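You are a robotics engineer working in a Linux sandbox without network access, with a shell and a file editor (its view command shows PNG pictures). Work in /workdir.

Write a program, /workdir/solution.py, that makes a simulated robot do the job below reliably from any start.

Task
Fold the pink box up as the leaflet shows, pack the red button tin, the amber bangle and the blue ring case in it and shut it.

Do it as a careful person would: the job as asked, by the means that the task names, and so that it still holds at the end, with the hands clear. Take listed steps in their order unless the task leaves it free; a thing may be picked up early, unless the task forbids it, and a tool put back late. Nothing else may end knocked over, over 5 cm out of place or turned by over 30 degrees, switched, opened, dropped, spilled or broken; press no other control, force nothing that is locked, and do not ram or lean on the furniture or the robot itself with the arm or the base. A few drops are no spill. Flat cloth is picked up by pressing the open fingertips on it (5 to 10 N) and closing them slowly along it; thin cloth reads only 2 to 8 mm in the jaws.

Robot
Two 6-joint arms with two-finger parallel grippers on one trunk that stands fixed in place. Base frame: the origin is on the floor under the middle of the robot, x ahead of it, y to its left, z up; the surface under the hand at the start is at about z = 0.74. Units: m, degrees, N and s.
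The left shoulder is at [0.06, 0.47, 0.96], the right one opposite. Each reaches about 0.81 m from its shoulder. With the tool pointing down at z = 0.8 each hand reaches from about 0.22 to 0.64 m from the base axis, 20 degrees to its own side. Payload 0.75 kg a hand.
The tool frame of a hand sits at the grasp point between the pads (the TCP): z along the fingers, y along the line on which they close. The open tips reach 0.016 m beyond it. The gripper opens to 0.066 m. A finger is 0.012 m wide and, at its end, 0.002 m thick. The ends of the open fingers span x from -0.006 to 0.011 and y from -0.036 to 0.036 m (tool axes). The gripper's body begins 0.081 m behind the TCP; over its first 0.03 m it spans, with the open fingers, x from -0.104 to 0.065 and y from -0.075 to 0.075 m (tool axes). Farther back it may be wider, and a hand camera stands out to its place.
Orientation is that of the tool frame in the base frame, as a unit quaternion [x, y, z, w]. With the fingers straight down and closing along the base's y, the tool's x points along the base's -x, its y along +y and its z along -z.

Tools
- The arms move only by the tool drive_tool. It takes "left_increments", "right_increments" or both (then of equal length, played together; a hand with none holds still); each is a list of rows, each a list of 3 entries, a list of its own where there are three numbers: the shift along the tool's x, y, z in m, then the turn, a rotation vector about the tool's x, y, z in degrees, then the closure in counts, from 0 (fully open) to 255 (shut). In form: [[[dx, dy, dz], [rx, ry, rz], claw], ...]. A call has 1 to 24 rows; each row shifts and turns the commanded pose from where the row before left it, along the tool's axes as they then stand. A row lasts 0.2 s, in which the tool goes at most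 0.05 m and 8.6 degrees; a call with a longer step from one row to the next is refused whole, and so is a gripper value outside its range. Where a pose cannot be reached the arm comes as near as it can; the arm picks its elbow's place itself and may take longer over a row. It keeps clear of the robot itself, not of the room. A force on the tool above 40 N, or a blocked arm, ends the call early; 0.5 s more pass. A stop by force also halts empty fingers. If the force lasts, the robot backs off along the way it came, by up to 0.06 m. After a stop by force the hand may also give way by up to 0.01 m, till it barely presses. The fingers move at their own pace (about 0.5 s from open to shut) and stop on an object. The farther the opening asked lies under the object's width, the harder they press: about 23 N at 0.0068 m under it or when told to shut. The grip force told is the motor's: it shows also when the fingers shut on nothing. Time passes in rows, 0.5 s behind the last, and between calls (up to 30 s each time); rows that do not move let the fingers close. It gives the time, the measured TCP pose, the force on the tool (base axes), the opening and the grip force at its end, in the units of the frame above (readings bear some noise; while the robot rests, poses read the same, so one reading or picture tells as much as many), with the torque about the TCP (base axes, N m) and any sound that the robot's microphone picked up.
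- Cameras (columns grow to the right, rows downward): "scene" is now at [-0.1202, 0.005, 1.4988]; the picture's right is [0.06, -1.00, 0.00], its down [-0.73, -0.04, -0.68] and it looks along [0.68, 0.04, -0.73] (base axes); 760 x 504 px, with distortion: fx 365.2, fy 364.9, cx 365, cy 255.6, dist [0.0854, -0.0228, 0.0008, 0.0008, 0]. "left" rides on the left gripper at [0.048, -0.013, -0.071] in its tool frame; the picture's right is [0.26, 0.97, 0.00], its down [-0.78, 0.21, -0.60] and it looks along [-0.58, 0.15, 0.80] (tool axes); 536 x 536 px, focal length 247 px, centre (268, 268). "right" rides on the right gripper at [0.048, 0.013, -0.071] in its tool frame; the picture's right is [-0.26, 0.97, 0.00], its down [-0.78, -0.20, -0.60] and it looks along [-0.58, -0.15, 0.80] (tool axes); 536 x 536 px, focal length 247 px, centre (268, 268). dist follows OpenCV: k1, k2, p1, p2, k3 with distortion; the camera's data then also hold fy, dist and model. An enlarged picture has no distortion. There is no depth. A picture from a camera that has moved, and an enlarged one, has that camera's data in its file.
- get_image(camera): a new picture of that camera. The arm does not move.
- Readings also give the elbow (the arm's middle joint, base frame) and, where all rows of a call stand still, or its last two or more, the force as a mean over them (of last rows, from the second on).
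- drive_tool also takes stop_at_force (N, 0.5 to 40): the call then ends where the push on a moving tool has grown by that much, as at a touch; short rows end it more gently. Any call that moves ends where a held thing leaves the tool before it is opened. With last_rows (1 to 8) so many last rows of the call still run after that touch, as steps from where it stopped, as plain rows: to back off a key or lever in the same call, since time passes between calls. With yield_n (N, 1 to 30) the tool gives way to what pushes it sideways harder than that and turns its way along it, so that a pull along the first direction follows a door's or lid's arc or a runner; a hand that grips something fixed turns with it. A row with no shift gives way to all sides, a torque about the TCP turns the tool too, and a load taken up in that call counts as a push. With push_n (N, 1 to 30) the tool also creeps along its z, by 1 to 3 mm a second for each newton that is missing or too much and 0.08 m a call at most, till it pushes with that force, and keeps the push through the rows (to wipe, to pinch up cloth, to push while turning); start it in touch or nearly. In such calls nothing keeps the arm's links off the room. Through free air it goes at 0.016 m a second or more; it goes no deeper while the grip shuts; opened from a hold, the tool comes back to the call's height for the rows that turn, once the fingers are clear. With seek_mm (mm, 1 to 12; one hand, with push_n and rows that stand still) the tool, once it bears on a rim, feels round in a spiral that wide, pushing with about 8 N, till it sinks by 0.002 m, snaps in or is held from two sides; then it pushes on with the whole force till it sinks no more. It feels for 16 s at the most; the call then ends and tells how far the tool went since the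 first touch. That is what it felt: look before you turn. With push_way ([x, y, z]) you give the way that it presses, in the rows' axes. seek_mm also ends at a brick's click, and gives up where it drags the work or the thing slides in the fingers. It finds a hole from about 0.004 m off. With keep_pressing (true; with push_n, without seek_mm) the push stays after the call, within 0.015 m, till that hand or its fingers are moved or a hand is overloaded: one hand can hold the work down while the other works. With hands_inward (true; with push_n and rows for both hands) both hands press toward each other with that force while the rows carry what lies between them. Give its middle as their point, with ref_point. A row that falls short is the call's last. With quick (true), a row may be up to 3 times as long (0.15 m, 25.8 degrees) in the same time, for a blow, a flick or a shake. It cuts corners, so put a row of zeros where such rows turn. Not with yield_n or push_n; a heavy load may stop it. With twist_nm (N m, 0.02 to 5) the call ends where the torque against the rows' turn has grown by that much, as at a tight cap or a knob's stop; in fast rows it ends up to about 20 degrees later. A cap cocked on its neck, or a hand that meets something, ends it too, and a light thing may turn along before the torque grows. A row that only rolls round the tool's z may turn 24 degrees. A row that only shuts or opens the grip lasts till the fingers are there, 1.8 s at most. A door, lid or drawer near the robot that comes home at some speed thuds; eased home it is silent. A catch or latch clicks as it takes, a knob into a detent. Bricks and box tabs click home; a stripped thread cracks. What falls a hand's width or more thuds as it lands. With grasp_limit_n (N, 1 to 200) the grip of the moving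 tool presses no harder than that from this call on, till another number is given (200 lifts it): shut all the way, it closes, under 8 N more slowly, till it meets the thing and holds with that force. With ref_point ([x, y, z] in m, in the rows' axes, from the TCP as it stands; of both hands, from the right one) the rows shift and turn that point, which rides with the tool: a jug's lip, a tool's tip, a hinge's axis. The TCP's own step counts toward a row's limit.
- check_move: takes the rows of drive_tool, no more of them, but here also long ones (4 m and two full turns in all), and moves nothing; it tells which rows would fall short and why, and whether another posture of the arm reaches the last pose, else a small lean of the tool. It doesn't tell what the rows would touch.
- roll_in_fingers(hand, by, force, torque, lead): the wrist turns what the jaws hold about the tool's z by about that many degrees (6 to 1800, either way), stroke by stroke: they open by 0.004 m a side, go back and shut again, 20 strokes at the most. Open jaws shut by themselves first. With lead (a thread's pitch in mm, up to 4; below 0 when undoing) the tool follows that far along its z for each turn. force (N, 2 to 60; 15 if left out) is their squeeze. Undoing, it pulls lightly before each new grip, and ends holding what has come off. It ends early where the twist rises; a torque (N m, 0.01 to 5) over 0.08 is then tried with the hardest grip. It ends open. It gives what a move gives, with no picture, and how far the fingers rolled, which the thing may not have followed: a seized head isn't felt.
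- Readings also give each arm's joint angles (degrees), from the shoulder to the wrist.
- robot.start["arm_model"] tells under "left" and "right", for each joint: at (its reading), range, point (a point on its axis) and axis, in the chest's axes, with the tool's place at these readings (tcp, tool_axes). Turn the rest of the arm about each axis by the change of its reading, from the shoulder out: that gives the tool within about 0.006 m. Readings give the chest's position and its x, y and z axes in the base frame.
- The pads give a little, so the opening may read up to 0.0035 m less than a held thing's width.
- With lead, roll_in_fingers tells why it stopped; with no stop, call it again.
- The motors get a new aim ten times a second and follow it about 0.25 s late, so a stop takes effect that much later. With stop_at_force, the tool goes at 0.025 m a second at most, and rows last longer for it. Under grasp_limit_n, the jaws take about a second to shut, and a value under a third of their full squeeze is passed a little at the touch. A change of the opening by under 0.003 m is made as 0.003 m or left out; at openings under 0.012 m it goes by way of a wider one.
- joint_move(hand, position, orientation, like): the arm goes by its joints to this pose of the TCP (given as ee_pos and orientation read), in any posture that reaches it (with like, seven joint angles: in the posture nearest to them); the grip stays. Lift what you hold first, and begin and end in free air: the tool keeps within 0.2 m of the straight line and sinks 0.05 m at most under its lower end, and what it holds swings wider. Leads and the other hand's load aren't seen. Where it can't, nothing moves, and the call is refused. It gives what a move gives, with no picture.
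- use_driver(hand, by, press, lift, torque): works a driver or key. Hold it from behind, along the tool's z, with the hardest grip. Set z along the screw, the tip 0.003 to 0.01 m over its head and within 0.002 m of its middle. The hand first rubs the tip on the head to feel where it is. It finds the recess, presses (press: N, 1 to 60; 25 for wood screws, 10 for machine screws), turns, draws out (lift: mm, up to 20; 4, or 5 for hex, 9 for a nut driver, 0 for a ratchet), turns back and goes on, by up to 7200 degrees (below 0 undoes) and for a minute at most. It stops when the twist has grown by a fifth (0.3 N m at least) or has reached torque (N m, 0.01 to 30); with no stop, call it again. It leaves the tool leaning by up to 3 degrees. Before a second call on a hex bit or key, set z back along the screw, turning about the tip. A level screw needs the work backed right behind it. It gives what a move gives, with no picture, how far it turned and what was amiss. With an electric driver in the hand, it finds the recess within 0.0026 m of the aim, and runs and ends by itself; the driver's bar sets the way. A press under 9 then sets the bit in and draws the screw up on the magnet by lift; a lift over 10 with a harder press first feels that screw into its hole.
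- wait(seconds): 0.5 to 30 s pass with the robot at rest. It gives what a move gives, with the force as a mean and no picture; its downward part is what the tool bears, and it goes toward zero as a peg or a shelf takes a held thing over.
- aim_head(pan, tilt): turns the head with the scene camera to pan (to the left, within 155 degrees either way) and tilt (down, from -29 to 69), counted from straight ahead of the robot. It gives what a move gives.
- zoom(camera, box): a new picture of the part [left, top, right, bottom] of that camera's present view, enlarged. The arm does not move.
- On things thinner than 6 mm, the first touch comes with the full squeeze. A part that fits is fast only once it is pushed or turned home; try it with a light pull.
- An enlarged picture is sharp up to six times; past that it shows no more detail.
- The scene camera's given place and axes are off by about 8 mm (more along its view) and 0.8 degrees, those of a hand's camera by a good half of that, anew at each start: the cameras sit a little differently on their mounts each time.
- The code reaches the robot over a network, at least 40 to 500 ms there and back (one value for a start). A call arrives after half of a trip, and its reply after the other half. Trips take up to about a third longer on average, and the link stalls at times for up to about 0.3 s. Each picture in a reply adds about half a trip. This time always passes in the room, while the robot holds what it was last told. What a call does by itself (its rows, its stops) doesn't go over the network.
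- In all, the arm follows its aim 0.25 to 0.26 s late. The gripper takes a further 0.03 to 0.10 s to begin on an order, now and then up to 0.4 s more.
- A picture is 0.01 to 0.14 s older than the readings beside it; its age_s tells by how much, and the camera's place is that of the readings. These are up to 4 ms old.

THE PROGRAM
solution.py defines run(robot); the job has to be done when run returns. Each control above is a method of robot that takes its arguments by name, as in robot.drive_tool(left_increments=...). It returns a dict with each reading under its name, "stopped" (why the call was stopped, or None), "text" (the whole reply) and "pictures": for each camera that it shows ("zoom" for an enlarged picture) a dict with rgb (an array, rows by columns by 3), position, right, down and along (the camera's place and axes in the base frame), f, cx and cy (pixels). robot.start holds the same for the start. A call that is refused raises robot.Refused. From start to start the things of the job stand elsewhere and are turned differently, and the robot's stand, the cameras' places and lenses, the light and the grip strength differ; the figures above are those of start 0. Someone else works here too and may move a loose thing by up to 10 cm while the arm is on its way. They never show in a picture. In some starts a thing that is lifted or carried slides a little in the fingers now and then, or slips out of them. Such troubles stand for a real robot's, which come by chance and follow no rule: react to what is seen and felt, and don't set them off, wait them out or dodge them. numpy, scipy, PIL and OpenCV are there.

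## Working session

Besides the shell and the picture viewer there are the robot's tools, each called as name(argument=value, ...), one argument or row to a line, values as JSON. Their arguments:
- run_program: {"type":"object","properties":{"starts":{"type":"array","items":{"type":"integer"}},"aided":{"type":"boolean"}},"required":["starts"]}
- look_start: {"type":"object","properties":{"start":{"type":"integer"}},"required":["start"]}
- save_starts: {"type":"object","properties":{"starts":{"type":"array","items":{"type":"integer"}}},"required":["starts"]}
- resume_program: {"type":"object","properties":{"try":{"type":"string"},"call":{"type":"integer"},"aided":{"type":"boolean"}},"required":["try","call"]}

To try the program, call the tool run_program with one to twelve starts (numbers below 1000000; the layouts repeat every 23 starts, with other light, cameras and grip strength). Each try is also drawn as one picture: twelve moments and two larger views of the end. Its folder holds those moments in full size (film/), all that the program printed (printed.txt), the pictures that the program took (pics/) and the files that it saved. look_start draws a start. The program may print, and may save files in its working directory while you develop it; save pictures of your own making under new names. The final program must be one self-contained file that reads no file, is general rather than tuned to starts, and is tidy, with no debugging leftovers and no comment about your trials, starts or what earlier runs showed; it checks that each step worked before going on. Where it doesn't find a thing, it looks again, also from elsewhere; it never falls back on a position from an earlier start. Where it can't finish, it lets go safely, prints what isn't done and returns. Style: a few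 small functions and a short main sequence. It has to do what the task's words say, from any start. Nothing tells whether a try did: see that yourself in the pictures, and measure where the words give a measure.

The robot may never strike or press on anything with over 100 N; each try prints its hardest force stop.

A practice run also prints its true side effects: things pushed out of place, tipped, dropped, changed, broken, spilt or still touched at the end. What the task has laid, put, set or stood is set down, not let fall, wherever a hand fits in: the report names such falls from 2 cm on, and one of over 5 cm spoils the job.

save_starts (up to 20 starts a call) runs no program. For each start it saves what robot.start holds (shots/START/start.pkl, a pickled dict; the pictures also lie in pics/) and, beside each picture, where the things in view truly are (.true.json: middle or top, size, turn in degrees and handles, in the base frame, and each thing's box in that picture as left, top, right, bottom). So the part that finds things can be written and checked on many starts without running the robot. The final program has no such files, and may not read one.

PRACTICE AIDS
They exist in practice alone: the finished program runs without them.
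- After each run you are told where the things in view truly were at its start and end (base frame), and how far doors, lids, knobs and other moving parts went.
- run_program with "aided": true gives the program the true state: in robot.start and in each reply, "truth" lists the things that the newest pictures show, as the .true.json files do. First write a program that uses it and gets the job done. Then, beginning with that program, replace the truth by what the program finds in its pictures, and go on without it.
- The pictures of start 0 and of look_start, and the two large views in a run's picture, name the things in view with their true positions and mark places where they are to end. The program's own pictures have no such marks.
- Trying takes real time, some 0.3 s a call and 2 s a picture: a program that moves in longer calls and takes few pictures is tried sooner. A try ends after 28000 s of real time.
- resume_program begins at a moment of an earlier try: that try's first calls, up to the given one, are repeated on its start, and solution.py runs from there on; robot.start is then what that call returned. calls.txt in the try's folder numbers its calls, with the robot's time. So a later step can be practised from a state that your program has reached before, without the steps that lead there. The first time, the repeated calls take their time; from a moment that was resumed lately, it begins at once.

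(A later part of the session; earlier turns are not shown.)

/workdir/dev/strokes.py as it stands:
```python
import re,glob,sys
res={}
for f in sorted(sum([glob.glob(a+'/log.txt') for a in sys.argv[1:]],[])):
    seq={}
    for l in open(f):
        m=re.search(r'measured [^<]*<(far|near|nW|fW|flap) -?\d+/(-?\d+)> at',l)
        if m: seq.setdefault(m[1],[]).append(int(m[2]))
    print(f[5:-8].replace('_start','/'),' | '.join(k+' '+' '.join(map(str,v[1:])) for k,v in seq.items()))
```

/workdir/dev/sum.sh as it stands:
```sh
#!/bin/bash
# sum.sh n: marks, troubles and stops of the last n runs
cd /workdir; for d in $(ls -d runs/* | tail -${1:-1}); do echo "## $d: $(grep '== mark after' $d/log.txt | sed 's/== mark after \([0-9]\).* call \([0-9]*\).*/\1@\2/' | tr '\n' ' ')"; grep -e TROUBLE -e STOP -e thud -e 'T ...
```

run_program(
  starts=[39,62,35,36,37,38,40,58],
  aided=true,
)

```text
start 39: the program ran to its end; ended at 1072 s after 418 calls; force stops 0; side effects: none; picture: runs/112_start39/film.png
truly, at the start (base frame, m): pink box middle [0.357, -0.001, 0.741], turned -144.0 degrees; red button tin middle [0.497, 0.362, 0.749], turned 167.0 degrees; pink box inside top [0.358, -0.003, 0.742], turned -144.0 degrees; amber bangle middle [0.545, 0.172, 0.749], turned 48.0 degrees; blue ring case middle [0.279, 0.245, 0.752], turned -180.0 degrees; pink box right side middle [0.266, -0.068, 0.741], turned to -0.0 degrees (shut 90.0, open 0.0); small folded orange t-shirt middle [0.39, 0.535, 0.771], turned -89.0 degrees; pink box right front ear middle [0.206, 0.015, 0.741], turned to -0.0 degrees (shut 90.0, open 0.0); pink box right back ear middle [0.326, -0.149, 0.741], turned to 0.0 degrees (shut 90.0, open 0.0); pink box front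 wall middle [0.297, 0.081, 0.741], turned to -0.0 degrees (shut 90.0, open 0.0); small folded blue t-shirt middle [0.393, 0.54, 0.75], turned -91.0 degrees; pink box back wall middle [0.417, -0.084, 0.741], turned to -0.0 degrees (shut 90.0, open 0.0); pink box wall top middle [0.28, 0.105, 0.741], turned to -0.0 degrees (shut 90.0, open 0.0); pink box inner wall middle [0.263, 0.128, 0.741], turned to -0.0 degrees (shut 90.0, open 0.0); pink box left front ear middle [0.388, 0.147, 0.741], turned to -0.0 degrees (shut 90.0, open 0.0); pink box left side middle [0.448, 0.065, 0.741], turned to -0.0 degrees (shut 90.0, open 0.0)
truly, at the end (base frame, m): pink box middle [0.319, -0.112, 0.741], turned 179.0 degrees; red button tin middle [0.497, 0.362, 0.749], turned 167.0 degrees; pink box inside top [0.319, -0.113, 0.743], turned 179.0 degrees; amber bangle middle [0.545, 0.172, 0.749], turned 48.0 degrees; blue ring case middle [0.279, 0.245, 0.752], turned -180.0 degrees; pink box lid flap middle [0.315, -0.404, 0.741], turned to 0.0 degrees (shut 90.0, open 0.0); pink box right lid wing middle [0.214, -0.313, 0.741], turned to 0.1 degrees (shut 90.0, open 0.0); pink box lid middle [0.316, -0.311, 0.741], turned to 0.0 degrees (shut 90.0, open 0.0); small folded orange t-shirt middle [0.39, 0.535, 0.771], turned -89.0 degrees; pink box left lid wing middle [0.419, -0.316, 0.741], turned to 0.3 degrees (shut 90.0, open 0.0); small folded blue t-shirt middle [0.393, 0.54, 0.75], turned -91.0 degrees; pink box right back ear middle [0.257, -0.186, 0.771], turned to 85.0 degrees (shut 90.0, open 0.0); pink box back wall middle [0.317, -0.214, 0.741], turned to -0.0 degrees (shut 90.0, open 0.0); pink box left back ear middle [0.376, -0.188, 0.768], turned to 85.6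 degrees (shut 90.0, open 0.0); pink box right side middle [0.229, -0.111, 0.767], turned to 83.2 degrees (shut 90.0, open 0.0); pink box inner wall middle [0.321, 0.047, 0.75], turned to -1.5 degrees (shut 90.0, open 0.0)
truly, parts that move: pink box right side turns from 90 (shut) to 0 (open) degrees: -0 at the start, -0 to 139.8 on the way, 83.2 at the end; pink box right front ear turns from 90 (shut) to 0 (open) degrees: -0 at the start, -7.9 to 0.1 on the way, -0 at the end; pink box right back ear turns from 90 (shut) to 0 (open) degrees: 0 at the start, -7.9 to 149.3 on the way, 85 at the end; pink box front wall turns from 90 (shut) to 0 (open) degrees: -0 at the start, -3.5 to 1.9 on the way, 0 at the end; pink box back wall turns from 90 (shut) to 0 (open) degrees: -0 at the start, -1 to 0.5 on the way, -0 at the end; pink box wall top turns from 90 (shut) to 0 (open) degrees: -0 at the start, -0.1 to 23.7 on the way, 18 at the end; pink box inner wall turns from 90 (shut) to 0 (open) degrees: -0 at the start, -1.5 to 4.4 on the way, -1.5 at the end; pink box left front ear turns from 90 (shut) to 0 (open) degrees: -0 at the start, -25.2 to 148.2 on the way, 84.1 at the end

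start 62: the program ran to its end; ended at 1930 s after 799 calls; force stops 0; side effects: none; picture: runs/112_start62/film.png
truly, at the start (base frame, m): pink box middle [0.357, -0.002, 0.741], turned -144.0 degrees; red button tin middle [0.497, 0.362, 0.749], turned 167.0 degrees; pink box inside top [0.358, -0.003, 0.742], turned -144.0 degrees; amber bangle middle [0.545, 0.172, 0.749], turned 48.0 degrees; blue ring case middle [0.279, 0.245, 0.752], turned -180.0 degrees; pink box left front ear middle [0.388, 0.147, 0.741], turned to -0.0 degrees (shut 90.0, open 0.0); pink box right side middle [0.266, -0.068, 0.741], turned to -0.0 degrees (shut 90.0, open 0.0); pink box right front ear middle [0.206, 0.015, 0.741], turned to -0.0 degrees (shut 90.0, open 0.0); pink box front wall middle [0.297, 0.081, 0.741], turned to -0.0 degrees (shut 90.0, open 0.0); pink box wall top middle [0.28, 0.105, 0.741], turned to -0.0 degrees (shut 90.0, open 0.0); pink box inner wall middle [0.263, 0.128, 0.741], turned to -0.0 degrees (shut 90.0, open 0.0); pink box right back ear middle [0.326, -0.15, 0.741], turned to 0.0 degrees (shut 90.0, open 0.0); pink box back wall middle [0.417, -0.084, 0.741], turned to -0.0 degrees (shut 90.0, open 0.0); small folded orange t-shirt middle [0.39, 0.535, 0.771], turned -89.0 degrees; pink box left side middle [0.448, 0.065, 0.741], turned to -0.0 degrees (shut 90.0, open 0.0); small folded blue t-shirt middle [0.393, 0.539, 0.75], turned -91.0 degrees
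truly, at the end (base frame, m): pink box middle [0.356, -0.035, 0.741], turned 179.0 degrees; blue ring case middle [0.399, -0.014, 0.755], turned 180.0 degrees; small folded orange t-shirt middle [0.39, 0.535, 0.771], turned -89.0 degrees; small folded blue t-shirt middle [0.393, 0.539, 0.75], turned -91.0 degrees; pink box wall top middle [0.357, 0.038, 0.794], turned to 89.8 degrees (shut 90.0, open 0.0); pink box right front ear middle [0.3, 0.038, 0.768], turned to 89.6 degrees (shut 90.0, open 0.0); pink box right back ear middle [0.297, -0.108, 0.768], turned to 89.5 degrees (shut 90.0, open 0.0); pink box front wall middle [0.357, 0.041, 0.768], turned to 89.5 degrees (shut 90.0, open 0.0); pink box inner wall middle [0.357, 0.034, 0.768], turned to 89.4 degrees (shut 90.0, open 0.0); pink box back wall middle [0.355, -0.112, 0.768], turned to 87.6 degrees (shut 90.0, open 0.0); pink box lid flap middle [0.357, 0.03, 0.773], turned to 87.8 degrees (shut 90.0, open 0.0)
truly, parts that move: pink box left front ear turns from 90 (shut) to 0 (open) degrees: -0 at the start, -17.7 to 149.3 on the way, 89.6 at the end; pink box right side turns from 90 (shut) to 0 (open) degrees: -0 at the start, -0 to 142.8 on the way, 89.3 at the end; pink box right front ear turns from 90 (shut) to 0 (open) degrees: -0 at the start, -14.9 to 150.2 on the way, 89.6 at the end; pink box front wall turns from 90 (shut) to 0 (open) degrees: -0 at the start, -1.1 to 90.6 on the way, 89.5 at the end; pink box wall top turns from 90 (shut) to 0 (open) degrees: -0 at the start, -0.1 to 100.2 on the way, 89.8 at the end; pink box inner wall turns from 90 (shut) to 0 (open) degrees: -0 at the start, -0 to 108.1 on the way, 89.4 at the end; pink box right back ear turns from 90 (shut) to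 0 (open) degrees: 0 at the start, -14.8 to 149.5 on the way, 89.5 at the end; pink box back wall turns from 90 (shut) to 0 (open) degrees: -0 at the start, -0.4 to 90.5 on the way, 87.6 at the end

start 35: the program ran to its end; ended at 2330 s after 925 calls; force stops 0; side effects: none; picture: runs/112_start35/film.png
truly, at the start (base frame, m): pink box middle [0.359, -0.215, 0.741], turned 161.0 degrees; red button tin middle [0.544, 0.006, 0.749], turned 41.0 degrees; pink box inside top [0.359, -0.217, 0.742], turned 161.0 degrees; amber bangle middle [0.341, 0.12, 0.749], turned -77.0 degrees; blue ring case middle [0.456, 0.04, 0.752], turned -95.0 degrees; pink box inner wall middle [0.41, -0.064, 0.741], turned to -0.0 degrees (shut 90.0, open 0.0); pink box right front ear middle [0.285, -0.083, 0.741], turned to -0.0 degrees (shut 90.0, open 0.0); pink box wall top middle [0.401, -0.091, 0.741], turned to -0.0 degrees (shut 90.0, open 0.0); pink box back wall middle [0.327, -0.312, 0.741], turned to -0.0 degrees (shut 90.0, open 0.0); pink box front wall middle [0.392, -0.119, 0.741], turned to -0.0 degrees (shut 90.0, open 0.0); pink box right side middle [0.252, -0.18, 0.741], turned to -0.0 degrees (shut 90.0, open 0.0); pink box right back ear middle [0.22, -0.276, 0.741], turned to 0.0 degrees (shut 90.0, open 0.0); pink box left side middle [0.466, -0.251, 0.741], turned to -0.0 degrees (shut 90.0, open 0.0); pink box left back ear middle [0.433, -0.347, 0.741], turned to 0.0 degrees (shut 90.0, open 0.0); small folded orange t-shirt middle [0.39, 0.335, 0.771], turned -89.0 degrees; pink box lid middle [0.296, -0.405, 0.741], turned to -0.0 degrees (shut 90.0, open 0.0)
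truly, at the end (base frame, m): pink box middle [0.362, -0.032, 0.741], turned 178.0 degrees; blue ring case middle [0.405, -0.013, 0.755], turned 178.0 degrees; small folded orange t-shirt middle [0.39, 0.335, 0.771], turned -89.0 degrees; small folded blue t-shirt middle [0.393, 0.339, 0.75], turned -91.0 degrees; pink box wall top middle [0.364, 0.041, 0.794], turned to 90.1 degrees (shut 90.0, open 0.0); pink box right front ear middle [0.306, 0.042, 0.768], turned to 89.6 degrees (shut 90.0, open 0.0); pink box front wall middle [0.364, 0.044, 0.768], turned to 89.5 degrees (shut 90.0, open 0.0); pink box inner wall middle [0.364, 0.037, 0.768], turned to 89.1 degrees (shut 90.0, open 0.0); pink box lid flap middle [0.363, 0.033, 0.773], turned to 87.7 degrees (shut 90.0, open 0.0); pink box right back ear middle [0.302, -0.104, 0.768], turned to 89.5 degrees (shut 90.0, open 0.0); pink box back wall middle [0.36, -0.109, 0.768], turned to 87.6 degrees (shut 90.0, open 0.0)
truly, parts that move: pink box inner wall turns from 90 (shut) to 0 (open) degrees: -0 at the start, -0 to 108.3 on the way, 89.1 at the end; pink box right front ear turns from 90 (shut) to 0 (open) degrees: -0 at the start, -15.2 to 150.4 on the way, 89.6 at the end; pink box wall top turns from 90 (shut) to 0 (open) degrees: -0 at the start, -0.1 to 99.1 on the way, 90.1 at the end; pink box back wall turns from 90 (shut) to 0 (open) degrees: -0 at the start, -3 to 90.5 on the way, 87.6 at the end; pink box front wall turns from 90 (shut) to 0 (open) degrees: -0 at the start, -2.3 to 90.5 on the way, 89.5 at the end; pink box right side turns from 90 (shut) to 0 (open) degrees: -0 at the start, -0 to 144.5 on the way, 89.3 at the end; pink box right back ear turns from 90 (shut) to 0 (open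) degrees: 0 at the start, -15.1 to 149.5 on the way, 89.5 at the end; pink box left side turns from 90 (shut) to 0 (open) degrees: -0 at the start, -0 to 147.9 on the way, 89.6 at the end

start 36: the program ran to its end; ended at 2084 s after 900 calls; force stops 0; side effects: none; picture: runs/112_start36/film.png
truly, at the start (base frame, m): pink box middle [0.322, -0.185, 0.741], turned -177.0 degrees; red button tin middle [0.472, 0.143, 0.749], turned 7.0 degrees; pink box inside top [0.322, -0.186, 0.742], turned -177.0 degrees; amber bangle middle [0.301, 0.114, 0.749], turned -168.0 degrees; blue ring case middle [0.535, -0.043, 0.752], turned -177.0 degrees; pink box back wall middle [0.328, -0.286, 0.741], turned to -0.0 degrees (shut 90.0, open 0.0); pink box inner wall middle [0.313, -0.025, 0.741], turned to -0.0 degrees (shut 90.0, open 0.0); pink box left side middle [0.434, -0.178, 0.741], turned to -0.0 degrees (shut 90.0, open 0.0); pink box left back ear middle [0.44, -0.279, 0.741], turned to 0.0 degrees (shut 90.0, open 0.0); pink box wall top middle [0.314, -0.054, 0.741], turned to -0.0 degrees (shut 90.0, open 0.0); pink box right side middle [0.21, -0.191, 0.741], turned to -0.0 degrees (shut 90.0, open 0.0); pink box front wall middle [0.316, -0.083, 0.741], turned to -0.0 degrees (shut 90.0, open 0.0); pink box right back ear middle [0.216, -0.292, 0.741], turned to 0.0 degrees (shut 90.0, open 0.0); pink box lid middle [0.334, -0.384, 0.741], turned to 0.0 degrees (shut 90.0, open 0.0); small folded orange t-shirt middle [0.39, 0.335, 0.771], turned -89.0 degrees; pink box left front ear middle [0.428, -0.076, 0.741], turned to -0.0 degrees (shut 90.0, open 0.0)
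truly, at the end (base frame, m): pink box middle [0.358, -0.031, 0.741], turned 179.0 degrees; blue ring case middle [0.402, -0.013, 0.755], turned 179.0 degrees; small folded orange t-shirt middle [0.39, 0.335, 0.771], turned -89.0 degrees; small folded blue t-shirt middle [0.393, 0.339, 0.75], turned -91.0 degrees; pink box wall top middle [0.359, 0.042, 0.794], turned to 88.9 degrees (shut 90.0, open 0.0); pink box right front ear middle [0.302, 0.043, 0.768], turned to 89.6 degrees (shut 90.0, open 0.0); pink box front wall middle [0.359, 0.045, 0.768], turned to 89.5 degrees (shut 90.0, open 0.0); pink box right back ear middle [0.299, -0.103, 0.768], turned to 89.5 degrees (shut 90.0, open 0.0); pink box inner wall middle [0.359, 0.039, 0.768], turned to 90.3 degrees (shut 90.0, open 0.0); pink box lid flap middle [0.359, 0.035, 0.772], turned to 87.7 degrees (shut 90.0, open 0.0); pink box back wall middle [0.357, -0.107, 0.768], turned to 87.6 degrees (shut 90.0, open 0.0)
truly, parts that move: pink box back wall turns from 90 (shut) to 0 (open) degrees: -0 at the start, -1 to 90.5 on the way, 87.6 at the end; pink box inner wall turns from 90 (shut) to 0 (open) degrees: -0 at the start, -0 to 107.9 on the way, 90.3 at the end; pink box left side turns from 90 (shut) to 0 (open) degrees: -0 at the start, -0 to 148.2 on the way, 89.9 at the end; pink box left back ear turns from 90 (shut) to 0 (open) degrees: 0 at the start, -27.9 to 151.1 on the way, 89.5 at the end; pink box wall top turns from 90 (shut) to 0 (open) degrees: -0 at the start, -0.1 to 99.5 on the way, 88.9 at the end; pink box right side turns from 90 (shut) to 0 (open) degrees: -0 at the start, -0 to 147 on the way, 89.5 at the end; pink box front wall turns from 90 (shut) to 0 (open) degrees: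 -0 at the start, -2.4 to 90.5 on the way, 89.5 at the end; pink box right back ear turns from 90 (shut) to 0 (open) degrees: 0 at the start, -26.3 to 149.3 on the way, 89.5 at the end

start 37: the program ran to its end; ended at 2144 s after 934 calls; force stops 0; side effects: none; picture: runs/112_start37/film.png
truly, at the start (base frame, m): pink box middle [0.382, -0.146, 0.741], turned -161.0 degrees; red button tin middle [0.494, 0.078, 0.749], turned -101.0 degrees; pink box inside top [0.383, -0.148, 0.742], turned -161.0 degrees; amber bangle middle [0.23, 0.209, 0.749], turned -133.0 degrees; blue ring case middle [0.387, 0.107, 0.752], turned -29.0 degrees; pink box right side middle [0.276, -0.182, 0.741], turned to -0.0 degrees (shut 90.0, open 0.0); pink box front wall middle [0.349, -0.05, 0.741], turned to -0.0 degrees (shut 90.0, open 0.0); pink box right front ear middle [0.243, -0.086, 0.741], turned to -0.0 degrees (shut 90.0, open 0.0); pink box wall top middle [0.34, -0.022, 0.741], turned to -0.0 degrees (shut 90.0, open 0.0); pink box back wall middle [0.415, -0.243, 0.741], turned to -0.0 degrees (shut 90.0, open 0.0); pink box right back ear middle [0.308, -0.278, 0.741], turned to 0.0 degrees (shut 90.0, open 0.0); pink box inner wall middle [0.331, 0.005, 0.741], turned to -0.0 degrees (shut 90.0, open 0.0); pink box left side middle [0.489, -0.11, 0.741], turned to -0.0 degrees (shut 90.0, open 0.0); pink box left front ear middle [0.456, -0.013, 0.741], turned to -0.0 degrees (shut 90.0, open 0.0); pink box left back ear middle [0.521, -0.206, 0.741], turned to 0.0 degrees (shut 90.0, open 0.0); pink box lid middle [0.446, -0.335, 0.741], turned to 0.0 degrees (shut 90.0, open 0.0)
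truly, at the end (base frame, m): pink box middle [0.355, -0.035, 0.741], turned 180.0 degrees; red button tin middle [0.32, -0.02, 0.752], turned -100.0 degrees; blue ring case middle [0.398, -0.016, 0.755], turned 0.0 degrees; small folded orange t-shirt middle [0.34, 0.385, 0.771], turned -89.0 degrees; small folded blue t-shirt middle [0.343, 0.389, 0.75], turned -91.0 degrees; pink box wall top middle [0.356, 0.038, 0.794], turned to 89.2 degrees (shut 90.0, open 0.0); pink box right front ear middle [0.298, 0.038, 0.768], turned to 89.6 degrees (shut 90.0, open 0.0); pink box front wall middle [0.356, 0.041, 0.768], turned to 89.5 degrees (shut 90.0, open 0.0); pink box right back ear middle [0.297, -0.107, 0.768], turned to 89.6 degrees (shut 90.0, open 0.0); pink box inner wall middle [0.356, 0.035, 0.768], turned to 90.1 degrees (shut 90.0, open 0.0); pink box back wall middle [0.355, -0.111, 0.768], turned to 89.3 degrees (shut 90.0, open 0.0); pink box lid flap middle [0.356, 0.032, 0.768], turned to 88.0 degrees (shut 90.0, open 0.0); pink box left back ear middle [0.413, -0.108, 0.767], turned to 89.6 degrees (shut 90.0, open 0.0)
truly, parts that move: pink box right side turns from 90 (shut) to 0 (open) degrees: -0 at the start, -0 to 138.6 on the way, 89.4 at the end; pink box front wall turns from 90 (shut) to 0 (open) degrees: -0 at the start, -2.2 to 90.6 on the way, 89.5 at the end; pink box right front ear turns from 90 (shut) to 0 (open) degrees: -0 at the start, -5 to 149.2 on the way, 89.6 at the end; pink box wall top turns from 90 (shut) to 0 (open) degrees: -0 at the start, -0.2 to 98.5 on the way, 89.2 at the end; pink box back wall turns from 90 (shut) to 0 (open) degrees: -0 at the start, -1.1 to 90.5 on the way, 89.3 at the end; pink box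 right back ear turns from 90 (shut) to 0 (open) degrees: 0 at the start, -5 to 149.5 on the way, 89.6 at the end; pink box inner wall turns from 90 (shut) to 0 (open) degrees: -0 at the start, -0 to 107.4 on the way, 90.1 at the end; pink box left side turns from 90 (shut) to 0 (open) degrees: -0 at the start, -0 to 149.4 on the way, 89.8 at the end

start 38: the program ran to its end; ended at 260 s after 116 calls; force stops 0; side effects: none; picture: runs/112_start38/film.png
truly, at the start (base frame, m): pink box middle [0.38, -0.132, 0.741], turned 167.0 degrees; red button tin middle [0.595, 0.032, 0.749], turned 124.0 degrees; pink box inside top [0.379, -0.133, 0.742], turned 167.0 degrees; amber bangle middle [0.411, 0.147, 0.749], turned -36.0 degrees; blue ring case middle [0.504, 0.115, 0.752], turned -79.0 degrees; pink box inner wall middle [0.416, 0.023, 0.741], turned to -0.0 degrees (shut 90.0, open 0.0); pink box right front ear middle [0.294, -0.007, 0.741], turned to -0.0 degrees (shut 90.0, open 0.0); pink box wall top middle [0.41, -0.004, 0.741], turned to -0.0 degrees (shut 90.0, open 0.0); pink box front wall middle [0.403, -0.033, 0.741], turned to -0.0 degrees (shut 90.0, open 0.0); pink box right side middle [0.27, -0.106, 0.741], turned to -0.0 degrees (shut 90.0, open 0.0); small folded orange t-shirt middle [0.39, 0.335, 0.771], turned -89.0 degrees; pink box back wall middle [0.356, -0.231, 0.741], turned to -0.0 degrees (shut 90.0, open 0.0); pink box right back ear middle [0.247, -0.205, 0.741], turned to 0.0 degrees (shut 90.0, open 0.0); small folded blue t-shirt middle [0.393, 0.339, 0.75], turned -91.0 degrees; pink box left side middle [0.489, -0.158, 0.741], turned to -0.0 degrees (shut 90.0, open 0.0); pink box left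 front ear middle [0.512, -0.059, 0.741], turned to -0.0 degrees (shut 90.0, open 0.0)
truly, at the end (base frame, m): pink box middle [0.38, -0.132, 0.741], turned 167.0 degrees; red button tin middle [0.612, -0.045, 0.749], turned 124.0 degrees; pink box inside top [0.379, -0.133, 0.742], turned 167.0 degrees; amber bangle middle [0.557, 0.329, 0.749], turned -40.0 degrees; blue ring case middle [0.504, 0.115, 0.752], turned -79.0 degrees; small folded orange t-shirt middle [0.39, 0.335, 0.771], turned -89.0 degrees; pink box lid flap middle [0.312, -0.417, 0.741], turned to 0.0 degrees (shut 90.0, open 0.0); small folded blue t-shirt middle [0.393, 0.339, 0.75], turned -91.0 degrees; pink box lid middle [0.334, -0.326, 0.741], turned to 0.0 degrees (shut 90.0, open 0.0); pink box right lid wing middle [0.233, -0.306, 0.741], turned to 0.0 degrees (shut 90.0, open 0.0); pink box left lid wing middle [0.433, -0.353, 0.741], turned to 0.0 degrees (shut 90.0, open 0.0); pink box back wall middle [0.356, -0.231, 0.741], turned to -0.0 degrees (shut 90.0, open 0.0); pink box right back ear middle [0.247, -0.205, 0.741], turned to 0.0 degrees (shut 90.0, open 0.0); pink box left back ear middle [0.466, -0.257, 0.741], turned to 0.0 degrees (shut 90.0, open 0.0); pink box right side middle [0.27, -0.106, 0.741], turned to -0.0 degrees (shut 90.0, open 0.0); pink box left side middle [0.489, -0.158, 0.741], turned to -0.0 degrees (shut 90.0, open 0.0)
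truly, parts that move: pink box inner wall turns from 90 (shut) to 0 (open) degrees: -0 at the start, -0 to -0 on the way, -0 at the end; pink box right front ear turns from 90 (shut) to 0 (open) degrees: -0 at the start, -0 to -0 on the way, -0 at the end; pink box wall top turns from 90 (shut) to 0 (open) degrees: -0 at the start, -0 to -0 on the way, -0 at the end; pink box front wall turns from 90 (shut) to 0 (open) degrees: -0 at the start, -0 to -0 on the way, -0 at the end; pink box right side turns from 90 (shut) to 0 (open) degrees: -0 at the start, -0 to -0 on the way, -0 at the end; pink box back wall turns from 90 (shut) to 0 (open) degrees: -0 at the start, -0 to -0 on the way, -0 at the end; pink box right back ear turns from 90 (shut) to 0 (open) degrees: 0 at the start, 0 to 0 on the way, 0 at the end; pink box left side turns from 90 (shut) to 0 (open) degrees: -0 at the start, -0 to -0 on the way, -0 at the end

start 40: the program ran to its end; ended at 2256 s after 882 calls; force stops 0; side effects: none; picture: runs/112_start40/film.png
truly, at the start (base frame, m): pink box middle [0.4, -0.121, 0.741], turned 176.0 degrees; red button tin middle [0.338, 0.163, 0.749], turned 22.0 degrees; pink box inside top [0.4, -0.123, 0.742], turned 176.0 degrees; amber bangle middle [0.605, 0.168, 0.749], turned -179.0 degrees; blue ring case middle [0.49, 0.206, 0.752], turned -151.0 degrees; pink box back wall middle [0.394, -0.223, 0.741], turned to -0.0 degrees (shut 90.0, open 0.0); pink box right side middle [0.288, -0.114, 0.741], turned to -0.0 degrees (shut 90.0, open 0.0); pink box right back ear middle [0.282, -0.215, 0.741], turned to 0.0 degrees (shut 90.0, open 0.0); pink box left side middle [0.513, -0.129, 0.741], turned to -0.0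 degrees (shut 90.0, open 0.0); pink box left back ear middle [0.506, -0.23, 0.741], turned to 0.0 degrees (shut 90.0, open 0.0); pink box front wall middle [0.407, -0.02, 0.741], turned to -0.0 degrees (shut 90.0, open 0.0); pink box lid middle [0.387, -0.32, 0.741], turned to 0.0 degrees (shut 90.0, open 0.0); pink box inner wall middle [0.411, 0.038, 0.741], turned to -0.0 degrees (shut 90.0, open 0.0); pink box right front ear middle [0.295, -0.012, 0.741], turned to -0.0 degrees (shut 90.0, open 0.0); pink box right lid wing middle [0.285, -0.317, 0.741], turned to 0.0 degrees (shut 90.0, open 0.0); pink box wall top middle [0.409, 0.009, 0.741], turned to -0.0 degrees (shut 90.0, open 0.0)
truly, at the end (base frame, m): pink box middle [0.361, -0.037, 0.741], turned 178.0 degrees; blue ring case middle [0.402, -0.019, 0.755], turned 178.0 degrees; small folded orange t-shirt middle [0.39, 0.435, 0.771], turned -89.0 degrees; small folded blue t-shirt middle [0.393, 0.439, 0.75], turned -91.0 degrees; pink box wall top middle [0.363, 0.036, 0.794], turned to 84.8 degrees (shut 90.0, open 0.0); pink box right front ear middle [0.306, 0.037, 0.768], turned to 89.6 degrees (shut 90.0, open 0.0); pink box front wall middle [0.363, 0.038, 0.768], turned to 89.5 degrees (shut 90.0, open 0.0); pink box right back ear middle [0.301, -0.109, 0.768], turned to 89.5 degrees (shut 90.0, open 0.0); pink box inner wall middle [0.363, 0.032, 0.768], turned to 94.4 degrees (shut 90.0, open 0.0); pink box back wall middle [0.359, -0.113, 0.768], turned to 88.9 degrees (shut 90.0, open 0.0); pink box lid flap middle [0.363, 0.029, 0.768], turned to 87.4 degrees (shut 90.0, open 0.0)
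truly, parts that move: pink box back wall turns from 90 (shut) to 0 (open) degrees: -0 at the start, -0.9 to 90.5 on the way, 88.9 at the end; pink box right side turns from 90 (shut) to 0 (open) degrees: -0 at the start, -0 to 146.4 on the way, 89.6 at the end; pink box right back ear turns from 90 (shut) to 0 (open) degrees: 0 at the start, -22.5 to 149.7 on the way, 89.5 at the end; pink box left side turns from 90 (shut) to 0 (open) degrees: -0 at the start, -0 to 146.1 on the way, 89.4 at the end; pink box left back ear turns from 90 (shut) to 0 (open) degrees: 0 at the start, -24.3 to 150.6 on the way, 89.5 at the end; pink box front wall turns from 90 (shut) to 0 (open) degrees: -0 at the start, -2.2 to 90.6 on the way, 89.5 at the end; pink box lid turns from 90 (shut) to 0 (open) degrees: 0 at the start, -0.3 to 92.6 on the way, 92.6 at the end; pink box inner wall turns from 90 (shut) to 0 (open) degrees: -0 at the start, -0 to 109.3 on the way, 94.4 at the end

start 58: the program ran to its end; ended at 2355 s after 983 calls; force stops 2, the hardest at 46 N; side effects: none; picture: runs/112_start58/film.png
truly, at the start (base frame, m): pink box middle [0.359, -0.215, 0.741], turned 161.0 degrees; red button tin middle [0.544, 0.006, 0.749], turned 41.0 degrees; pink box inside top [0.359, -0.217, 0.742], turned 161.0 degrees; amber bangle middle [0.341, 0.12, 0.749], turned -77.0 degrees; blue ring case middle [0.456, 0.04, 0.752], turned -95.0 degrees; pink box inner wall middle [0.41, -0.064, 0.741], turned to -0.0 degrees (shut 90.0, open 0.0); pink box right front ear middle [0.285, -0.083, 0.741], turned to -0.0 degrees (shut 90.0, open 0.0); pink box wall top middle [0.401, -0.091, 0.741], turned to -0.0 degrees (shut 90.0, open 0.0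); pink box front wall middle [0.392, -0.119, 0.741], turned to -0.0 degrees (shut 90.0, open 0.0); small folded orange t-shirt middle [0.39, 0.335, 0.771], turned -89.0 degrees; pink box back wall middle [0.327, -0.312, 0.741], turned to -0.0 degrees (shut 90.0, open 0.0); small folded blue t-shirt middle [0.393, 0.339, 0.75], turned -91.0 degrees; pink box right side middle [0.252, -0.18, 0.741], turned to -0.0 degrees (shut 90.0, open 0.0); pink box left side middle [0.466, -0.251, 0.741], turned to -0.0 degrees (shut 90.0, open 0.0); pink box right back ear middle [0.22, -0.276, 0.741], turned to 0.0 degrees (shut 90.0, open 0.0); pink box left back ear middle [0.433, -0.347, 0.741], turned to 0.0 degrees (shut 90.0, open 0.0)
truly, at the end (base frame, m): pink box middle [0.365, -0.019, 0.741], turned 179.0 degrees; red button tin middle [0.329, 0.006, 0.752], turned 162.0 degrees; pink box inside top [0.365, -0.021, 0.742], turned 179.0 degrees; amber bangle middle [0.371, -0.039, 0.751], turned -72.0 degrees; blue ring case middle [0.409, 0.008, 0.755], turned 179.0 degrees; small folded orange t-shirt middle [0.39, 0.335, 0.771], turned -89.0 degrees; small folded blue t-shirt middle [0.393, 0.339, 0.75], turned -91.0 degrees; pink box lid flap middle [0.362, -0.182, 0.91], turned to 55.1 degrees (shut 90.0, open 0.0); pink box right lid wing middle [0.28, -0.15, 0.835], turned to 90.7 degrees (shut 90.0, open 0.0); pink box lid middle [0.362, -0.17, 0.825], turned to 51.1 degrees (shut 90.0, open 0.0); pink box left lid wing middle [0.443, -0.153, 0.835], turned to 94.7 degrees (shut 90.0, open 0.0); pink box wall top middle [0.366, 0.054, 0.794], turned to 90.4 degrees (shut 90.0, open 0.0); pink box front wall middle [0.366, 0.056, 0.768], turned to 89.5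 degrees (shut 90.0, open 0.0); pink box inner wall middle [0.366, 0.05, 0.768], turned to 88.8 degrees (shut 90.0, open 0.0); pink box back wall middle [0.363, -0.12, 0.75], turned to 18.5 degrees (shut 90.0, open 0.0); pink box right back ear middle [0.305, -0.087, 0.767], turned to 97.3 degrees (shut 90.0, open 0.0)
truly, parts that move: pink box inner wall turns from 90 (shut) to 0 (open) degrees: -0 at the start, -0 to 108.5 on the way, 88.8 at the end; pink box right front ear turns from 90 (shut) to 0 (open) degrees: -0 at the start, -13 to 150.8 on the way, 89.6 at the end; pink box wall top turns from 90 (shut) to 0 (open) degrees: -0 at the start, -0.2 to 100.3 on the way, 90.4 at the end; pink box front wall turns from 90 (shut) to 0 (open) degrees: -0 at the start, -2.4 to 90.6 on the way, 89.5 at the end; pink box back wall turns from 90 (shut) to 0 (open) degrees: -0 at the start, -2.2 to 49 on the way, 18.5 at the end; pink box right side turns from 90 (shut) to 0 (open) degrees: -0 at the start, -0 to 139.9 on the way, 89.8 at the end; pink box left side turns from 90 (shut) to 0 (open) degrees: -0 at the start, -0 to 146.4 on the way, 89.8 at the end; pink box right back ear turns from 90 (shut) to 0 (open) degrees: 0 at the start, -13 to 150.2 on the way, 97.3 at the end
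```

```bash
cd /workdir && python3 dev/strokes.py 'runs/112_*'; dev/sum.sh 8 8; echo; tail -42 runs/112_start39/log.txt | cut -c1-150
```

```text
112/35 far 2 25 44 77 88 | near 13 32 77 79 82 84 | nW 29 42 90 | fW 9 32 93 | flap 25 47
112/36 far 14 37 77 88 | near 24 42 82 82 87 | nW 26 52 89 | fW 10 40 95 | flap 25 52
112/37 far 15 37 75 80 89 | near 25 45 78 80 82 | nW 15 40 92 | fW 12 42 95 | flap 25 54
112/38 
112/39 far 15 38 84 87 | near 16 33 72 83
112/40 far 16 38 84 87 | near 19 36 81 82 88 | nW 26 50 90 | fW 18 49 95 | flap 27 50
112/58 far 25 51 87 | near 16 33 77 84 | nW 17 40 91 | fW 11 40 95 | flap 24 56
112/62 far 15 39 86 | near 24 41 81 87 | nW 26 50 91 | fW 14 44 96 | flap 24 61
## runs/112_start35: 0@22 1@62 2@86 3@375 4@464 5@547 6@818 7@880 8@925 
## runs/112_start36: 0@22 1@66 2@90 3@353 4@451 5@530 6@785 7@853 8@900 
## runs/112_start37: 0@22 1@51 2@83 3@374 4@472 5@552 6@823 7@887 8@934 
## runs/112_start38: 0@22 
38 TROUBLE the red button tin has moved 
53 TROUBLE the red button tin is not in the fingers 
71 TROUBLE the red button tin is not in the fingers 
89 TROUBLE the red button tin is not in the fingers 
107 TROUBLE the red button tin is not in the fingers 
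<run_path>.Trouble: the red button tin stays in the way
## runs/112_start39: 0@22 1@25 2@50 3@283 4@355 
<run_path>.Trouble: the front does not come up
## runs/112_start40: 0@22 1@36 2@60 3@340 4@421 5@501 6@776 7@837 8@882 
## runs/112_start58: 0@22 1@63 2@87 3@315 4@412 5@498 6@756 7@815 
848 TROUBLE the lid jams 
874 TROUBLE the lid has not come over 
   STOP 906  4 (left hand):  at 46 N 
906 TROUBLE an arm met something 
   STOP 964  4 (left hand):  at 46 N 
964 TROUBLE an arm met something 
978 TROUBLE the box does not slide 
<run_path>.Trouble: the lid does not stay shut
## runs/112_start62: 0@22 1@25 2@58 3@268 4@354 5@436 6@691 7@751 8@799 

341 hold    l [-57.9 169.9  -0.1] F[-2.  6. 16.] op0/26  box[-5  0  1]-0 
344 gripped r [ 92.1 108.8  32. ] F[-2. -2.  1.] op2/17 fFE=-7.5 far=89 box[-5  0  2]-0 
346 turned  r [69.1 40.8 33.1] F[-1. -2. -0.] op2/17 fFE=148 box[-2  1  2]1 
355 measured 424 0.96 0.000 <fBE 86/86> <fFE 86/84> <far 88/88> at[ 337 -150    1] fFE=84 box[-5  0  2]-0 
== mark after 4 the ears call 355 t 899.3
356 measured 438 0.96 0.000 <front 0/-1> at[ 337 -150    1]  box[-5  0  2]-0 
361 tipped  r [88.8  1.1 54.9] F[ 1.  0. -2.] op2/17 far=83 box[-2  1 15]-1 7
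367 fork    l [ 55.2 174.2   3.3] F[-2.  1.  2.] op40/0  box[-1  3 17]-1 7
369 fork    l [ 55.1 143.5  60.3] F[ 1. -1. -2.] op40/0 top=22 far=88 box[-6 -2  1]-1 
371 fork    l [ 53.2 167.2  13.3] F[ 1. -1.  0.] op40/0 top=15 box[-5 -2  1]-1 
372 fork    l [ 54.  214.3  59.7] F[ 2. -2. -3.] op40/0  box[-5 -2  1]-1 
378 measured 310 0.93 0.000 <front 7/0> at[ 325 -113    0]  box[-5  1  1]-1 
384 tipped  r [87.5  0.9 55.7] F[ 2.  1. -2.] op2/17 far=83 box[-3  3 16]-1 7
387 fork    l [ 55.6 173.    2.9] F[-2.  2.  0.] op40/0  box[-2  4 17]-1 7
389 fork    l [ 54.9 142.1  61.5] F[ 1. -1. -2.] op40/0 top=23 far=89 box[-7 -1  1]0 
391 fork    l [ 53.4 166.1  13.2] F[ 0. -0.  3.] op40/0 top=15 box[-7 -1  1]0 
392 fork    l [ 53.  213.9  59.4] F[ 2. -2. -2.] op40/0 top=17 box[-7 -1  1]0 
398 measured 309 0.93 0.000 <front 7/0> at[ 321 -114    0]  box[-5  2  1]-0 
404 tipped  r [88.7 -0.3 55.2] F[ 0.  0. -2.] op2/18 far=83 box[-2  2 16]-1 7
407 fork    l [ 54.9 173.3   3.6] F[-2.  2.  1.] op40/0  box[-1  3 18]-1 8
409 fork    l [ 54.4 142.   60.4] F[-1. -0. -2.] op40/0 top=24 far=89 box[-5 -1  1]-1 
411 fork    l [ 52.6 166.4  13.6] F[ 0. -1.  1.] op40/0 top=16 box[-5 -1  1]-1 
412 fork    l [ 52.9 214.5  59.4] F[ 2. -2. -2.] op40/0 top=18 box[-5 -1  1]-1 
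418 measured 304 0.93 0.000 <front 7/0> at[ 324 -113    0]  box[-5  1  1]-1 
t recent call last):
  File "solution.py", line 1715, in run
    try: main(g)
         ~~~~^^^
  File "solution.py", line 1718, in main
    def main(g): steps(g)
                 ~~~~~^^^
  File "solution.py", line 1712, in steps
    STEPS[i][1](g); g.mark(f'after {i} {STEPS[i][0]}')
    ~~~~~~~~~~~^^^
  File "solution.py", line 1318, in fold_front
    g.until(lambda: g.survey({"front": (0, 60)})["front"] > 7, lambda: start_front(g), "the front does not come up")
    ~~~~~~~^^^^^^^^^^^^^^^^^^^^^^^^^^^^^^^^^^^^^^^^^^^^^^^^^^^^^^^^^^^^^^^^^^^^^^^^^^^^^^^^^^^^^^^^^^^^^^^^^^^^^^^^^
  File "solution.py", line 888, in until
    raise Trouble(failure)
<run_path>.Trouble: the front does not come up

== mark end call 418 t 1071.5
```

```bash
cd /workdir && cat runs/112_start38/log.txt | cut -c1-150; cat src/h_things.py
```

```text
8 measured 456 0.98 0.000  at[ 372 -134  -14]  box[8 2 1]1 
== mark after 0 finding the blank call 22 t 49.0
23 spotted amber bangle [406 147   3   0] err[-5.  0.] 39 tilt0  box[ 4 -3  1]-0 
23 aside [0.4065 0.1471 0.    ] [0.55 0.33 0.  ] 0 False 253  box[ 4 -3  1]-0 
25 over amber bangle [406 149  -2   0] err[-5.  2.] 34 tilt0  box[ 4 -3  1]-0 
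28 picked  l [-40.  303.8   4.8] F[-1.  1.  4.] op4/17  box[ 4 -3  1]-0 
30 set     l [ 61.6 513.4   8.2] F[ 1. -0.  2.] op4/16  box[ 4 -3  1]-0 
34 spotted amber bangle [550 329   1   0] err[-7. -0.] 41 tilt0  box[ 4 -3  1]-0 
35 spotted red button tin [589  35   1   0] err[-6.  3.] -33 tilt0  box[ 4 -3  1]-0 
35 aside [0.5888 0.0348 2.0944] [0.45   0.19   3.6652] 39 True 238  box[ 4 -3  1]-0 
38 over red button tin [608 -42  -6  -1] err[-4.  3.] -40 tilt0  box[ 4 -3  1]-0 
38 TROUBLE the red button tin has moved  box[ 4 -3  1]-0 
44 spotted red button tin [606 -42   2   0] err[-6.  3.] -32 tilt0  box[ 4 -3  1]-0 
44 aside [ 0.6055 -0.0419  2.618 ] [0.53   0.21   4.1888] 39 True 236  box[ 4 -3  1]-0 
47 over red button tin [609 -41  -2   0] err[-3.  4.] -36 tilt0  box[ 4 -3  1]-0 
   TEXT 48 left hand out of reach, approached as far as the arm can: row 2 (row 2: joint 2 at its end (1 is at the shoulder); short by 0.004 m and 0.0
   TEXT 52 left hand out of reach, approached as far as the arm can: row 1 (row 1: joint 2 at its end (1 is at the shoulder); short by 0.007 m and 0.0
53 picked  l [185.6 145.9  33. ] F[-6.  4.  3.] op0/5  box[ 4 -3  1]-0 
53 TROUBLE the red button tin is not in the fingers  box[ 4 -3  1]-0 
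62 spotted red button tin [606 -42   2   0] err[-6.  3.] -32 tilt0  box[ 4 -3  1]-0 
62 aside [ 0.6056 -0.0419  2.618 ] [0.53   0.21   4.1888] 39 True 236  box[ 4 -3  1]-0 
65 over red button tin [609 -41  -2   0] err[-3.  4.] -36 tilt0  box[ 4 -3  1]-0 
   TEXT 66 left hand out of reach, approached as far as the arm can: row 2 (row 2: joint 2 at its end (1 is at the shoulder); short by 0.005 m and 0.0
   TEXT 70 left hand out of reach, approached as far as the arm can: row 1 (row 1: joint 2 at its end (1 is at the shoulder); short by 0.007 m and 0.0
71 picked  l [185.4 145.3  33.1] F[-6.  3.  2.] op0/1  box[ 4 -3  1]-0 
71 TROUBLE the red button tin is not in the fingers  box[ 4 -3  1]-0 
80 spotted red button tin [606 -42   2   0] err[-6.  3.] -32 tilt0  box[ 4 -3  1]-0 
80 aside [ 0.6056 -0.0419  2.618 ] [0.53   0.21   4.1888] 39 True 236  box[ 4 -3  1]-0 
83 over red button tin [609 -41  -2   0] err[-3.  4.] -36 tilt0  box[ 4 -3  1]-0 
   TEXT 84 left hand out of reach, approached as far as the arm can: row 2 (row 2: joint 2 at its end (1 is at the shoulder); short by 0.005 m and 0.0
   TEXT 88 left hand out of reach, approached as far as the arm can: row 1 (row 1: joint 2 at its end (1 is at the shoulder); short by 0.007 m and 0.0
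89 picked  l [185.5 146.1  32.4] F[-6.  4.  3.] op1/0  box[ 4 -3  1]-0 
89 TROUBLE the red button tin is not in the fingers  box[ 4 -3  1]-0 
98 spotted red button tin [606 -42   2   0] err[-6.  3.] -32 tilt0  box[ 4 -3  1]-0 
98 aside [ 0.6057 -0.0419  2.618 ] [0.53   0.21   4.1888] 39 True 236  box[ 4 -3  1]-0 
101 over red button tin [609 -41  -2   0] err[-3.  4.] -36 tilt0  box[ 4 -3  1]-0 
   TEXT 102 left hand out of reach, approached as far as the arm can: row 2 (row 2: joint 2 at its end (1 is at the shoulder); short by 0.003 m and 0.
   TEXT 106 left hand out of reach, approached as far as the arm can: row 1 (row 1: joint 2 at its end (1 is at the shoulder); short by 0.009 m and 0.
107 picked  l [185.1 146.6  31.6] F[-5.  3.  2.] op0/8  box[ 4 -3  1]-0 
107 TROUBLE the red button tin is not in the fingers  box[ 4 -3  1]-0 
116 spotted red button tin [606 -42   2   0] err[-6.  3.] -32 tilt0  box[ 4 -3  1]-0 
Traceback (most recent call last):
  File "solution.py", line 1715, in run
    try: main(g)
         ~~~~^^^
  File "solution.py", line 1718, in main
    def main(g): steps(g)
                 ~~~~~^^^
  File "solution.py", line 1712, in steps
    STEPS[i][1](g); g.mark(f'after {i} {STEPS[i][0]}')
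    ~~~~~~~~~~~^^^
  File "solution.py", line 1580, in clear_table
    g.until(aside, lambda: put_aside(g, thing, *seen), f"the {thing.name} stays in the way", tries=5)
    ~~~~~~~^^^^^^^^^^^^^^^^^^^^^^^^^^^^^^^^^^^^^^^^^^^^^^^^^^^^^^^^^^^^^^^^^^^^^^^^^^^^^^^^^^^^^^^^^^
  File "solution.py", line 888, in until
    raise Trouble(failure)
<run_path>.Trouble: the red button tin stays in the way

== mark end call 116 t 258.9
# ---------------------------------------------------------------- moving the things

LOW_CARRY, HIGH_CARRY = 0.038, 0.085
LEANS = (0, 13, -13, 26, -26, 39, -39)
ASIDE = [np.array([x, y]) for x in np.arange(0.29, 0.56, 0.02) for y in np.arange(0.19, 0.36, 0.02)]


def spot_thing(g, thing):
    """Where a thing stands, and points that fill the box's panels and the other things on the table."""
    for hand in HANDS:
        g.park(hand)
    picture = g.close_up([[x, y, TABLE] for x in (0.22, 0.7) for y in (-0.13, 0.44)])
    camera = g.belief.camera("scene", picture)
    place = find_thing(picture, camera, thing)
    for x, y in ((0.3, 0.3), (0.3, 0.05), (0.45, 0.15), (0.45, 0.35)):
        if place is None:
            g.travel("left", (np.array([x, y, TABLE + 0.2]), aim(0, 0, 90)), OPEN)
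            place = see_thing(g, thing)
    if place is None:
        raise Trouble(f"the {thing.name} is not to be seen")
    hue, colour, light = picture.colours()
    taken = sample(((colour > 0.3) & (light > 0.3) & (hue < 300)) * 1.0, picture.project(camera, PLAN + 0.02 * Z)) > 0.9
    large = cv2.morphologyEx(taken.astype(np.uint8), cv2.MORPH_OPEN, np.ones((17, 17)))
    small = taken & (np.linalg.norm(PLAN[..., :2] - place[:2], axis=2) > 0.044)
    tops = np.vstack([PLAN[small] + 0.024 * Z, PLAN[cv2.dilate(large, np.ones((5, 5))) > 0] + 0.05 * Z,
                      put(g.belief.box(), card_points(g.belief.angles))])
    g.say(f"spotted {thing.name}", thing=thing, place=place)
    return place, cKDTree(np.vstack([tops - depth * Z for depth in np.arange(0, 0.05, 0.008)]))


def see_thing(g, thing):
    picture = g.picture("left")
    return find_thing(picture, g.belief.camera("left", picture, g.joints("left")), thing)


def holding(thing, place, lean):
    """The pose of the tool that holds a thing which stands at (x, y, yaw)."""
    axes = rot(Y, lean) @ aim(0, 0, 90)
    return comp(standing(place), (thing.grip - axes @ TIP, axes))


def ease(thing, place, lean):
    """How easily the left arm holds a thing there and lifts it."""
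    p, R = holding(thing, place, lean)
    return min(comfort("left", [(p, R), (p + HIGH_CARRY * Z, R)]), 8)


def room(thing, place, lean, taken):
    """How many mm, up to 12, the hand that takes a thing there keeps from everything else."""
    points = put(holding(thing, place, lean), hand_points(thing.wide))
    trunk = np.maximum(points[:, 0] - 0.175, points[:, 2] - 0.84).min()
    things = taken.query(points, distance_upper_bound=0.02)[0].min()
    return 1000 * min(things, trunk, points[:, 2].min() - TABLE + 0.012, 0.012)


def choose_grip(thing, place, taken):
    """The way round and the lean at which the arm is at ease and the hand has room."""
    def merit(choice):
        return 5 * ease(thing, *choice) + 5 * room(thing, *choice, taken) - abs(choice[1]) + np.cos(choice[0][2])

    turns = np.radians(np.arange(0, 360, 90 if thing.square else 30)) + place[2] * thing.square
    return max(((np.r_[place[:2], turn], lean) for turn in turns for lean in LEANS), key=merit)


def holds(g, thing):
    return abs(g.opening("left") - thing.width) < min(0.7 * thing.width, 0.008)


def pick(g, thing, place, lean):
    """Come over a thing, line up on it with the hand's camera and grip it; tells where it stands."""
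    for _ in range(4):
        p, R = holding(thing, place, lean)
        g.travel("left", (p - 0.055 * R[:, 2], R), thing.wide, height=0.1 if g.arms["left"].pose[0][2] > 0.86 else 0)
        seen = see_thing(g, thing)
        g.say(f"over {thing.name}", thing=thing, place=seen)
        if seen is None:
            break
        if np.linalg.norm(seen[:2] - place[:2]) > 0.03:
            raise Trouble(f"the {thing.name} has moved")
        turn = (seen[2] - place[2] + np.pi / 4) % (np.pi / 2) - np.pi / 4
        off, place = np.linalg.norm(seen[:2] - place[:2]), np.r_[seen[:2], place[2] + turn * thing.square]
        if off < 0.006:
            break
    p, R = holding(thing, place, lean)
    g.settle("left", [(p - 0.03 * R[:, 2], R)], within=0.0015)
    g.move("left", [(p, R)], step=0.01, rest=2)
    g.grip("left", 0, grasp_limit_n=18, rest=7)
    g.say("picked", "left")
    if not holds(g, thing):
        raise Trouble(f"the {thing.name} is not in the fingers")
    return place


def set_down(g, thing, place, lean, height):
    """Carry the held thing at this height and lower it at (x, y, yaw); tells whether it came all the way down."""
    p, R = holding(thing, place, lean)
    with suppress(Trouble, g.robot.Refused):
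        if g.travel("left", (p + height * Z, R), height=height) and holds(g, thing):
            g.move("left", [(p + 0.002 * Z, R)], step=0.012, rest=2)
    g.say("set", "left")
    return holds(g, thing) and g.tool("left")[0][2] < p[2] + 0.016  # it may have slid in the fingers


def move_thing(g, thing, place, goal, lean, height):
    """Take a thing to its goal, or back again where something is in the way; tells whether it was set down there."""
    place = pick(g, thing, place, lean)
    arrived = set_down(g, thing, goal, lean, height)
    if not arrived and holds(g, thing):
        set_down(g, thing, place, lean, HIGH_CARRY)
    g.grip("left", thing.width + 0.012, grasp_limit_n=200, rest=3)
    g.shift("left", -0.07 * g.arms["left"].pose[1][:, 2])
    return arrived


def put_aside(g, thing, place, taken):
    """Move a thing to a free spot left of the box, within easy reach."""
    def merit(goal):
        free = min(taken.query(standing(goal)[0])[0], 0.075)
        far = max(np.linalg.norm(goal[:2] - shoulder("left")[:2]) - 0.53, 0)
        way = np.abs(goal - place) @ [0.04, 0.04, 0.003]
        return 10 * ease(thing, goal, lean) + 10 * room(thing, goal, lean, taken) + 1000 * (free - far - way)

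    place, lean = choose_grip(thing, place, taken)
    goal = max((np.r_[spot, place[2] + np.radians(turn)] for spot in ASIDE for turn in range(-90, 91, 30)), key=merit)
    load = np.vstack([put(holding(thing, np.zeros(3), lean), hand_points(thing.wide)) - TABLE * Z, thing.corners])
    swept = np.vstack([put(standing(place + t * (goal - place)), load) for t in np.linspace(0, 1, 30)])
    clear = taken.query(swept + (LOW_CARRY - 0.006) * Z)[0].min() > 0.006
    g.say(f"aside {place} {goal} {lean} {clear} {merit(goal):.0f}")
    move_thing(g, thing, place, goal, lean, LOW_CARRY if clear else HIGH_CARRY)


def clear_table(g):
    """Take the things out of the way of the folding."""
    def aside():
        seen[:] = spot_thing(g, thing)
        return seen[0][1] > 0.165

    seen = []
    for thing in THINGS:
        g.until(aside, lambda: put_aside(g, thing, *seen), f"the {thing.name} stays in the way", tries=5)


def pack(g, thing, slack, tries):
    """Put a thing in the box, within `slack` of its place and clear of where the wings and the flap come."""
    def inside():
        g.survey()
        bring(g, 0.35, 0.03)
        seen[:] = spot_thing(g, thing)
        corners = put(comp(inv(g.belief.box()), standing(seen[0])), thing.corners)[:, :2]
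        return (not dropped and (corners > mm(-78, -73)).all() and (corners < mm(78, 60)).all()
                and np.linalg.norm(corners.mean(0) - thing.slot[:2]) < slack)

    def put_in():
        nonlocal dropped
        place, lean = choose_grip(thing, *seen)
        if abs(lean) > 15:
            return put_aside(g, thing, *seen)
        goal = np.r_[put(g.belief.box(), thing.slot)[:2], g.belief.place[2]]
        dropped = not move_thing(g, thing, place, goal, lean, HIGH_CARRY)

    seen, dropped = [], False
    g.until(inside, put_in, f"the {thing.name} does not go in", tries)


def pack_things(g):
    for thing in THINGS:
        with suppress(Trouble):
            pack(g, thing, 0.025, 5)
    for thing in THINGS:
        pack(g, thing, 0.1, 3)
```

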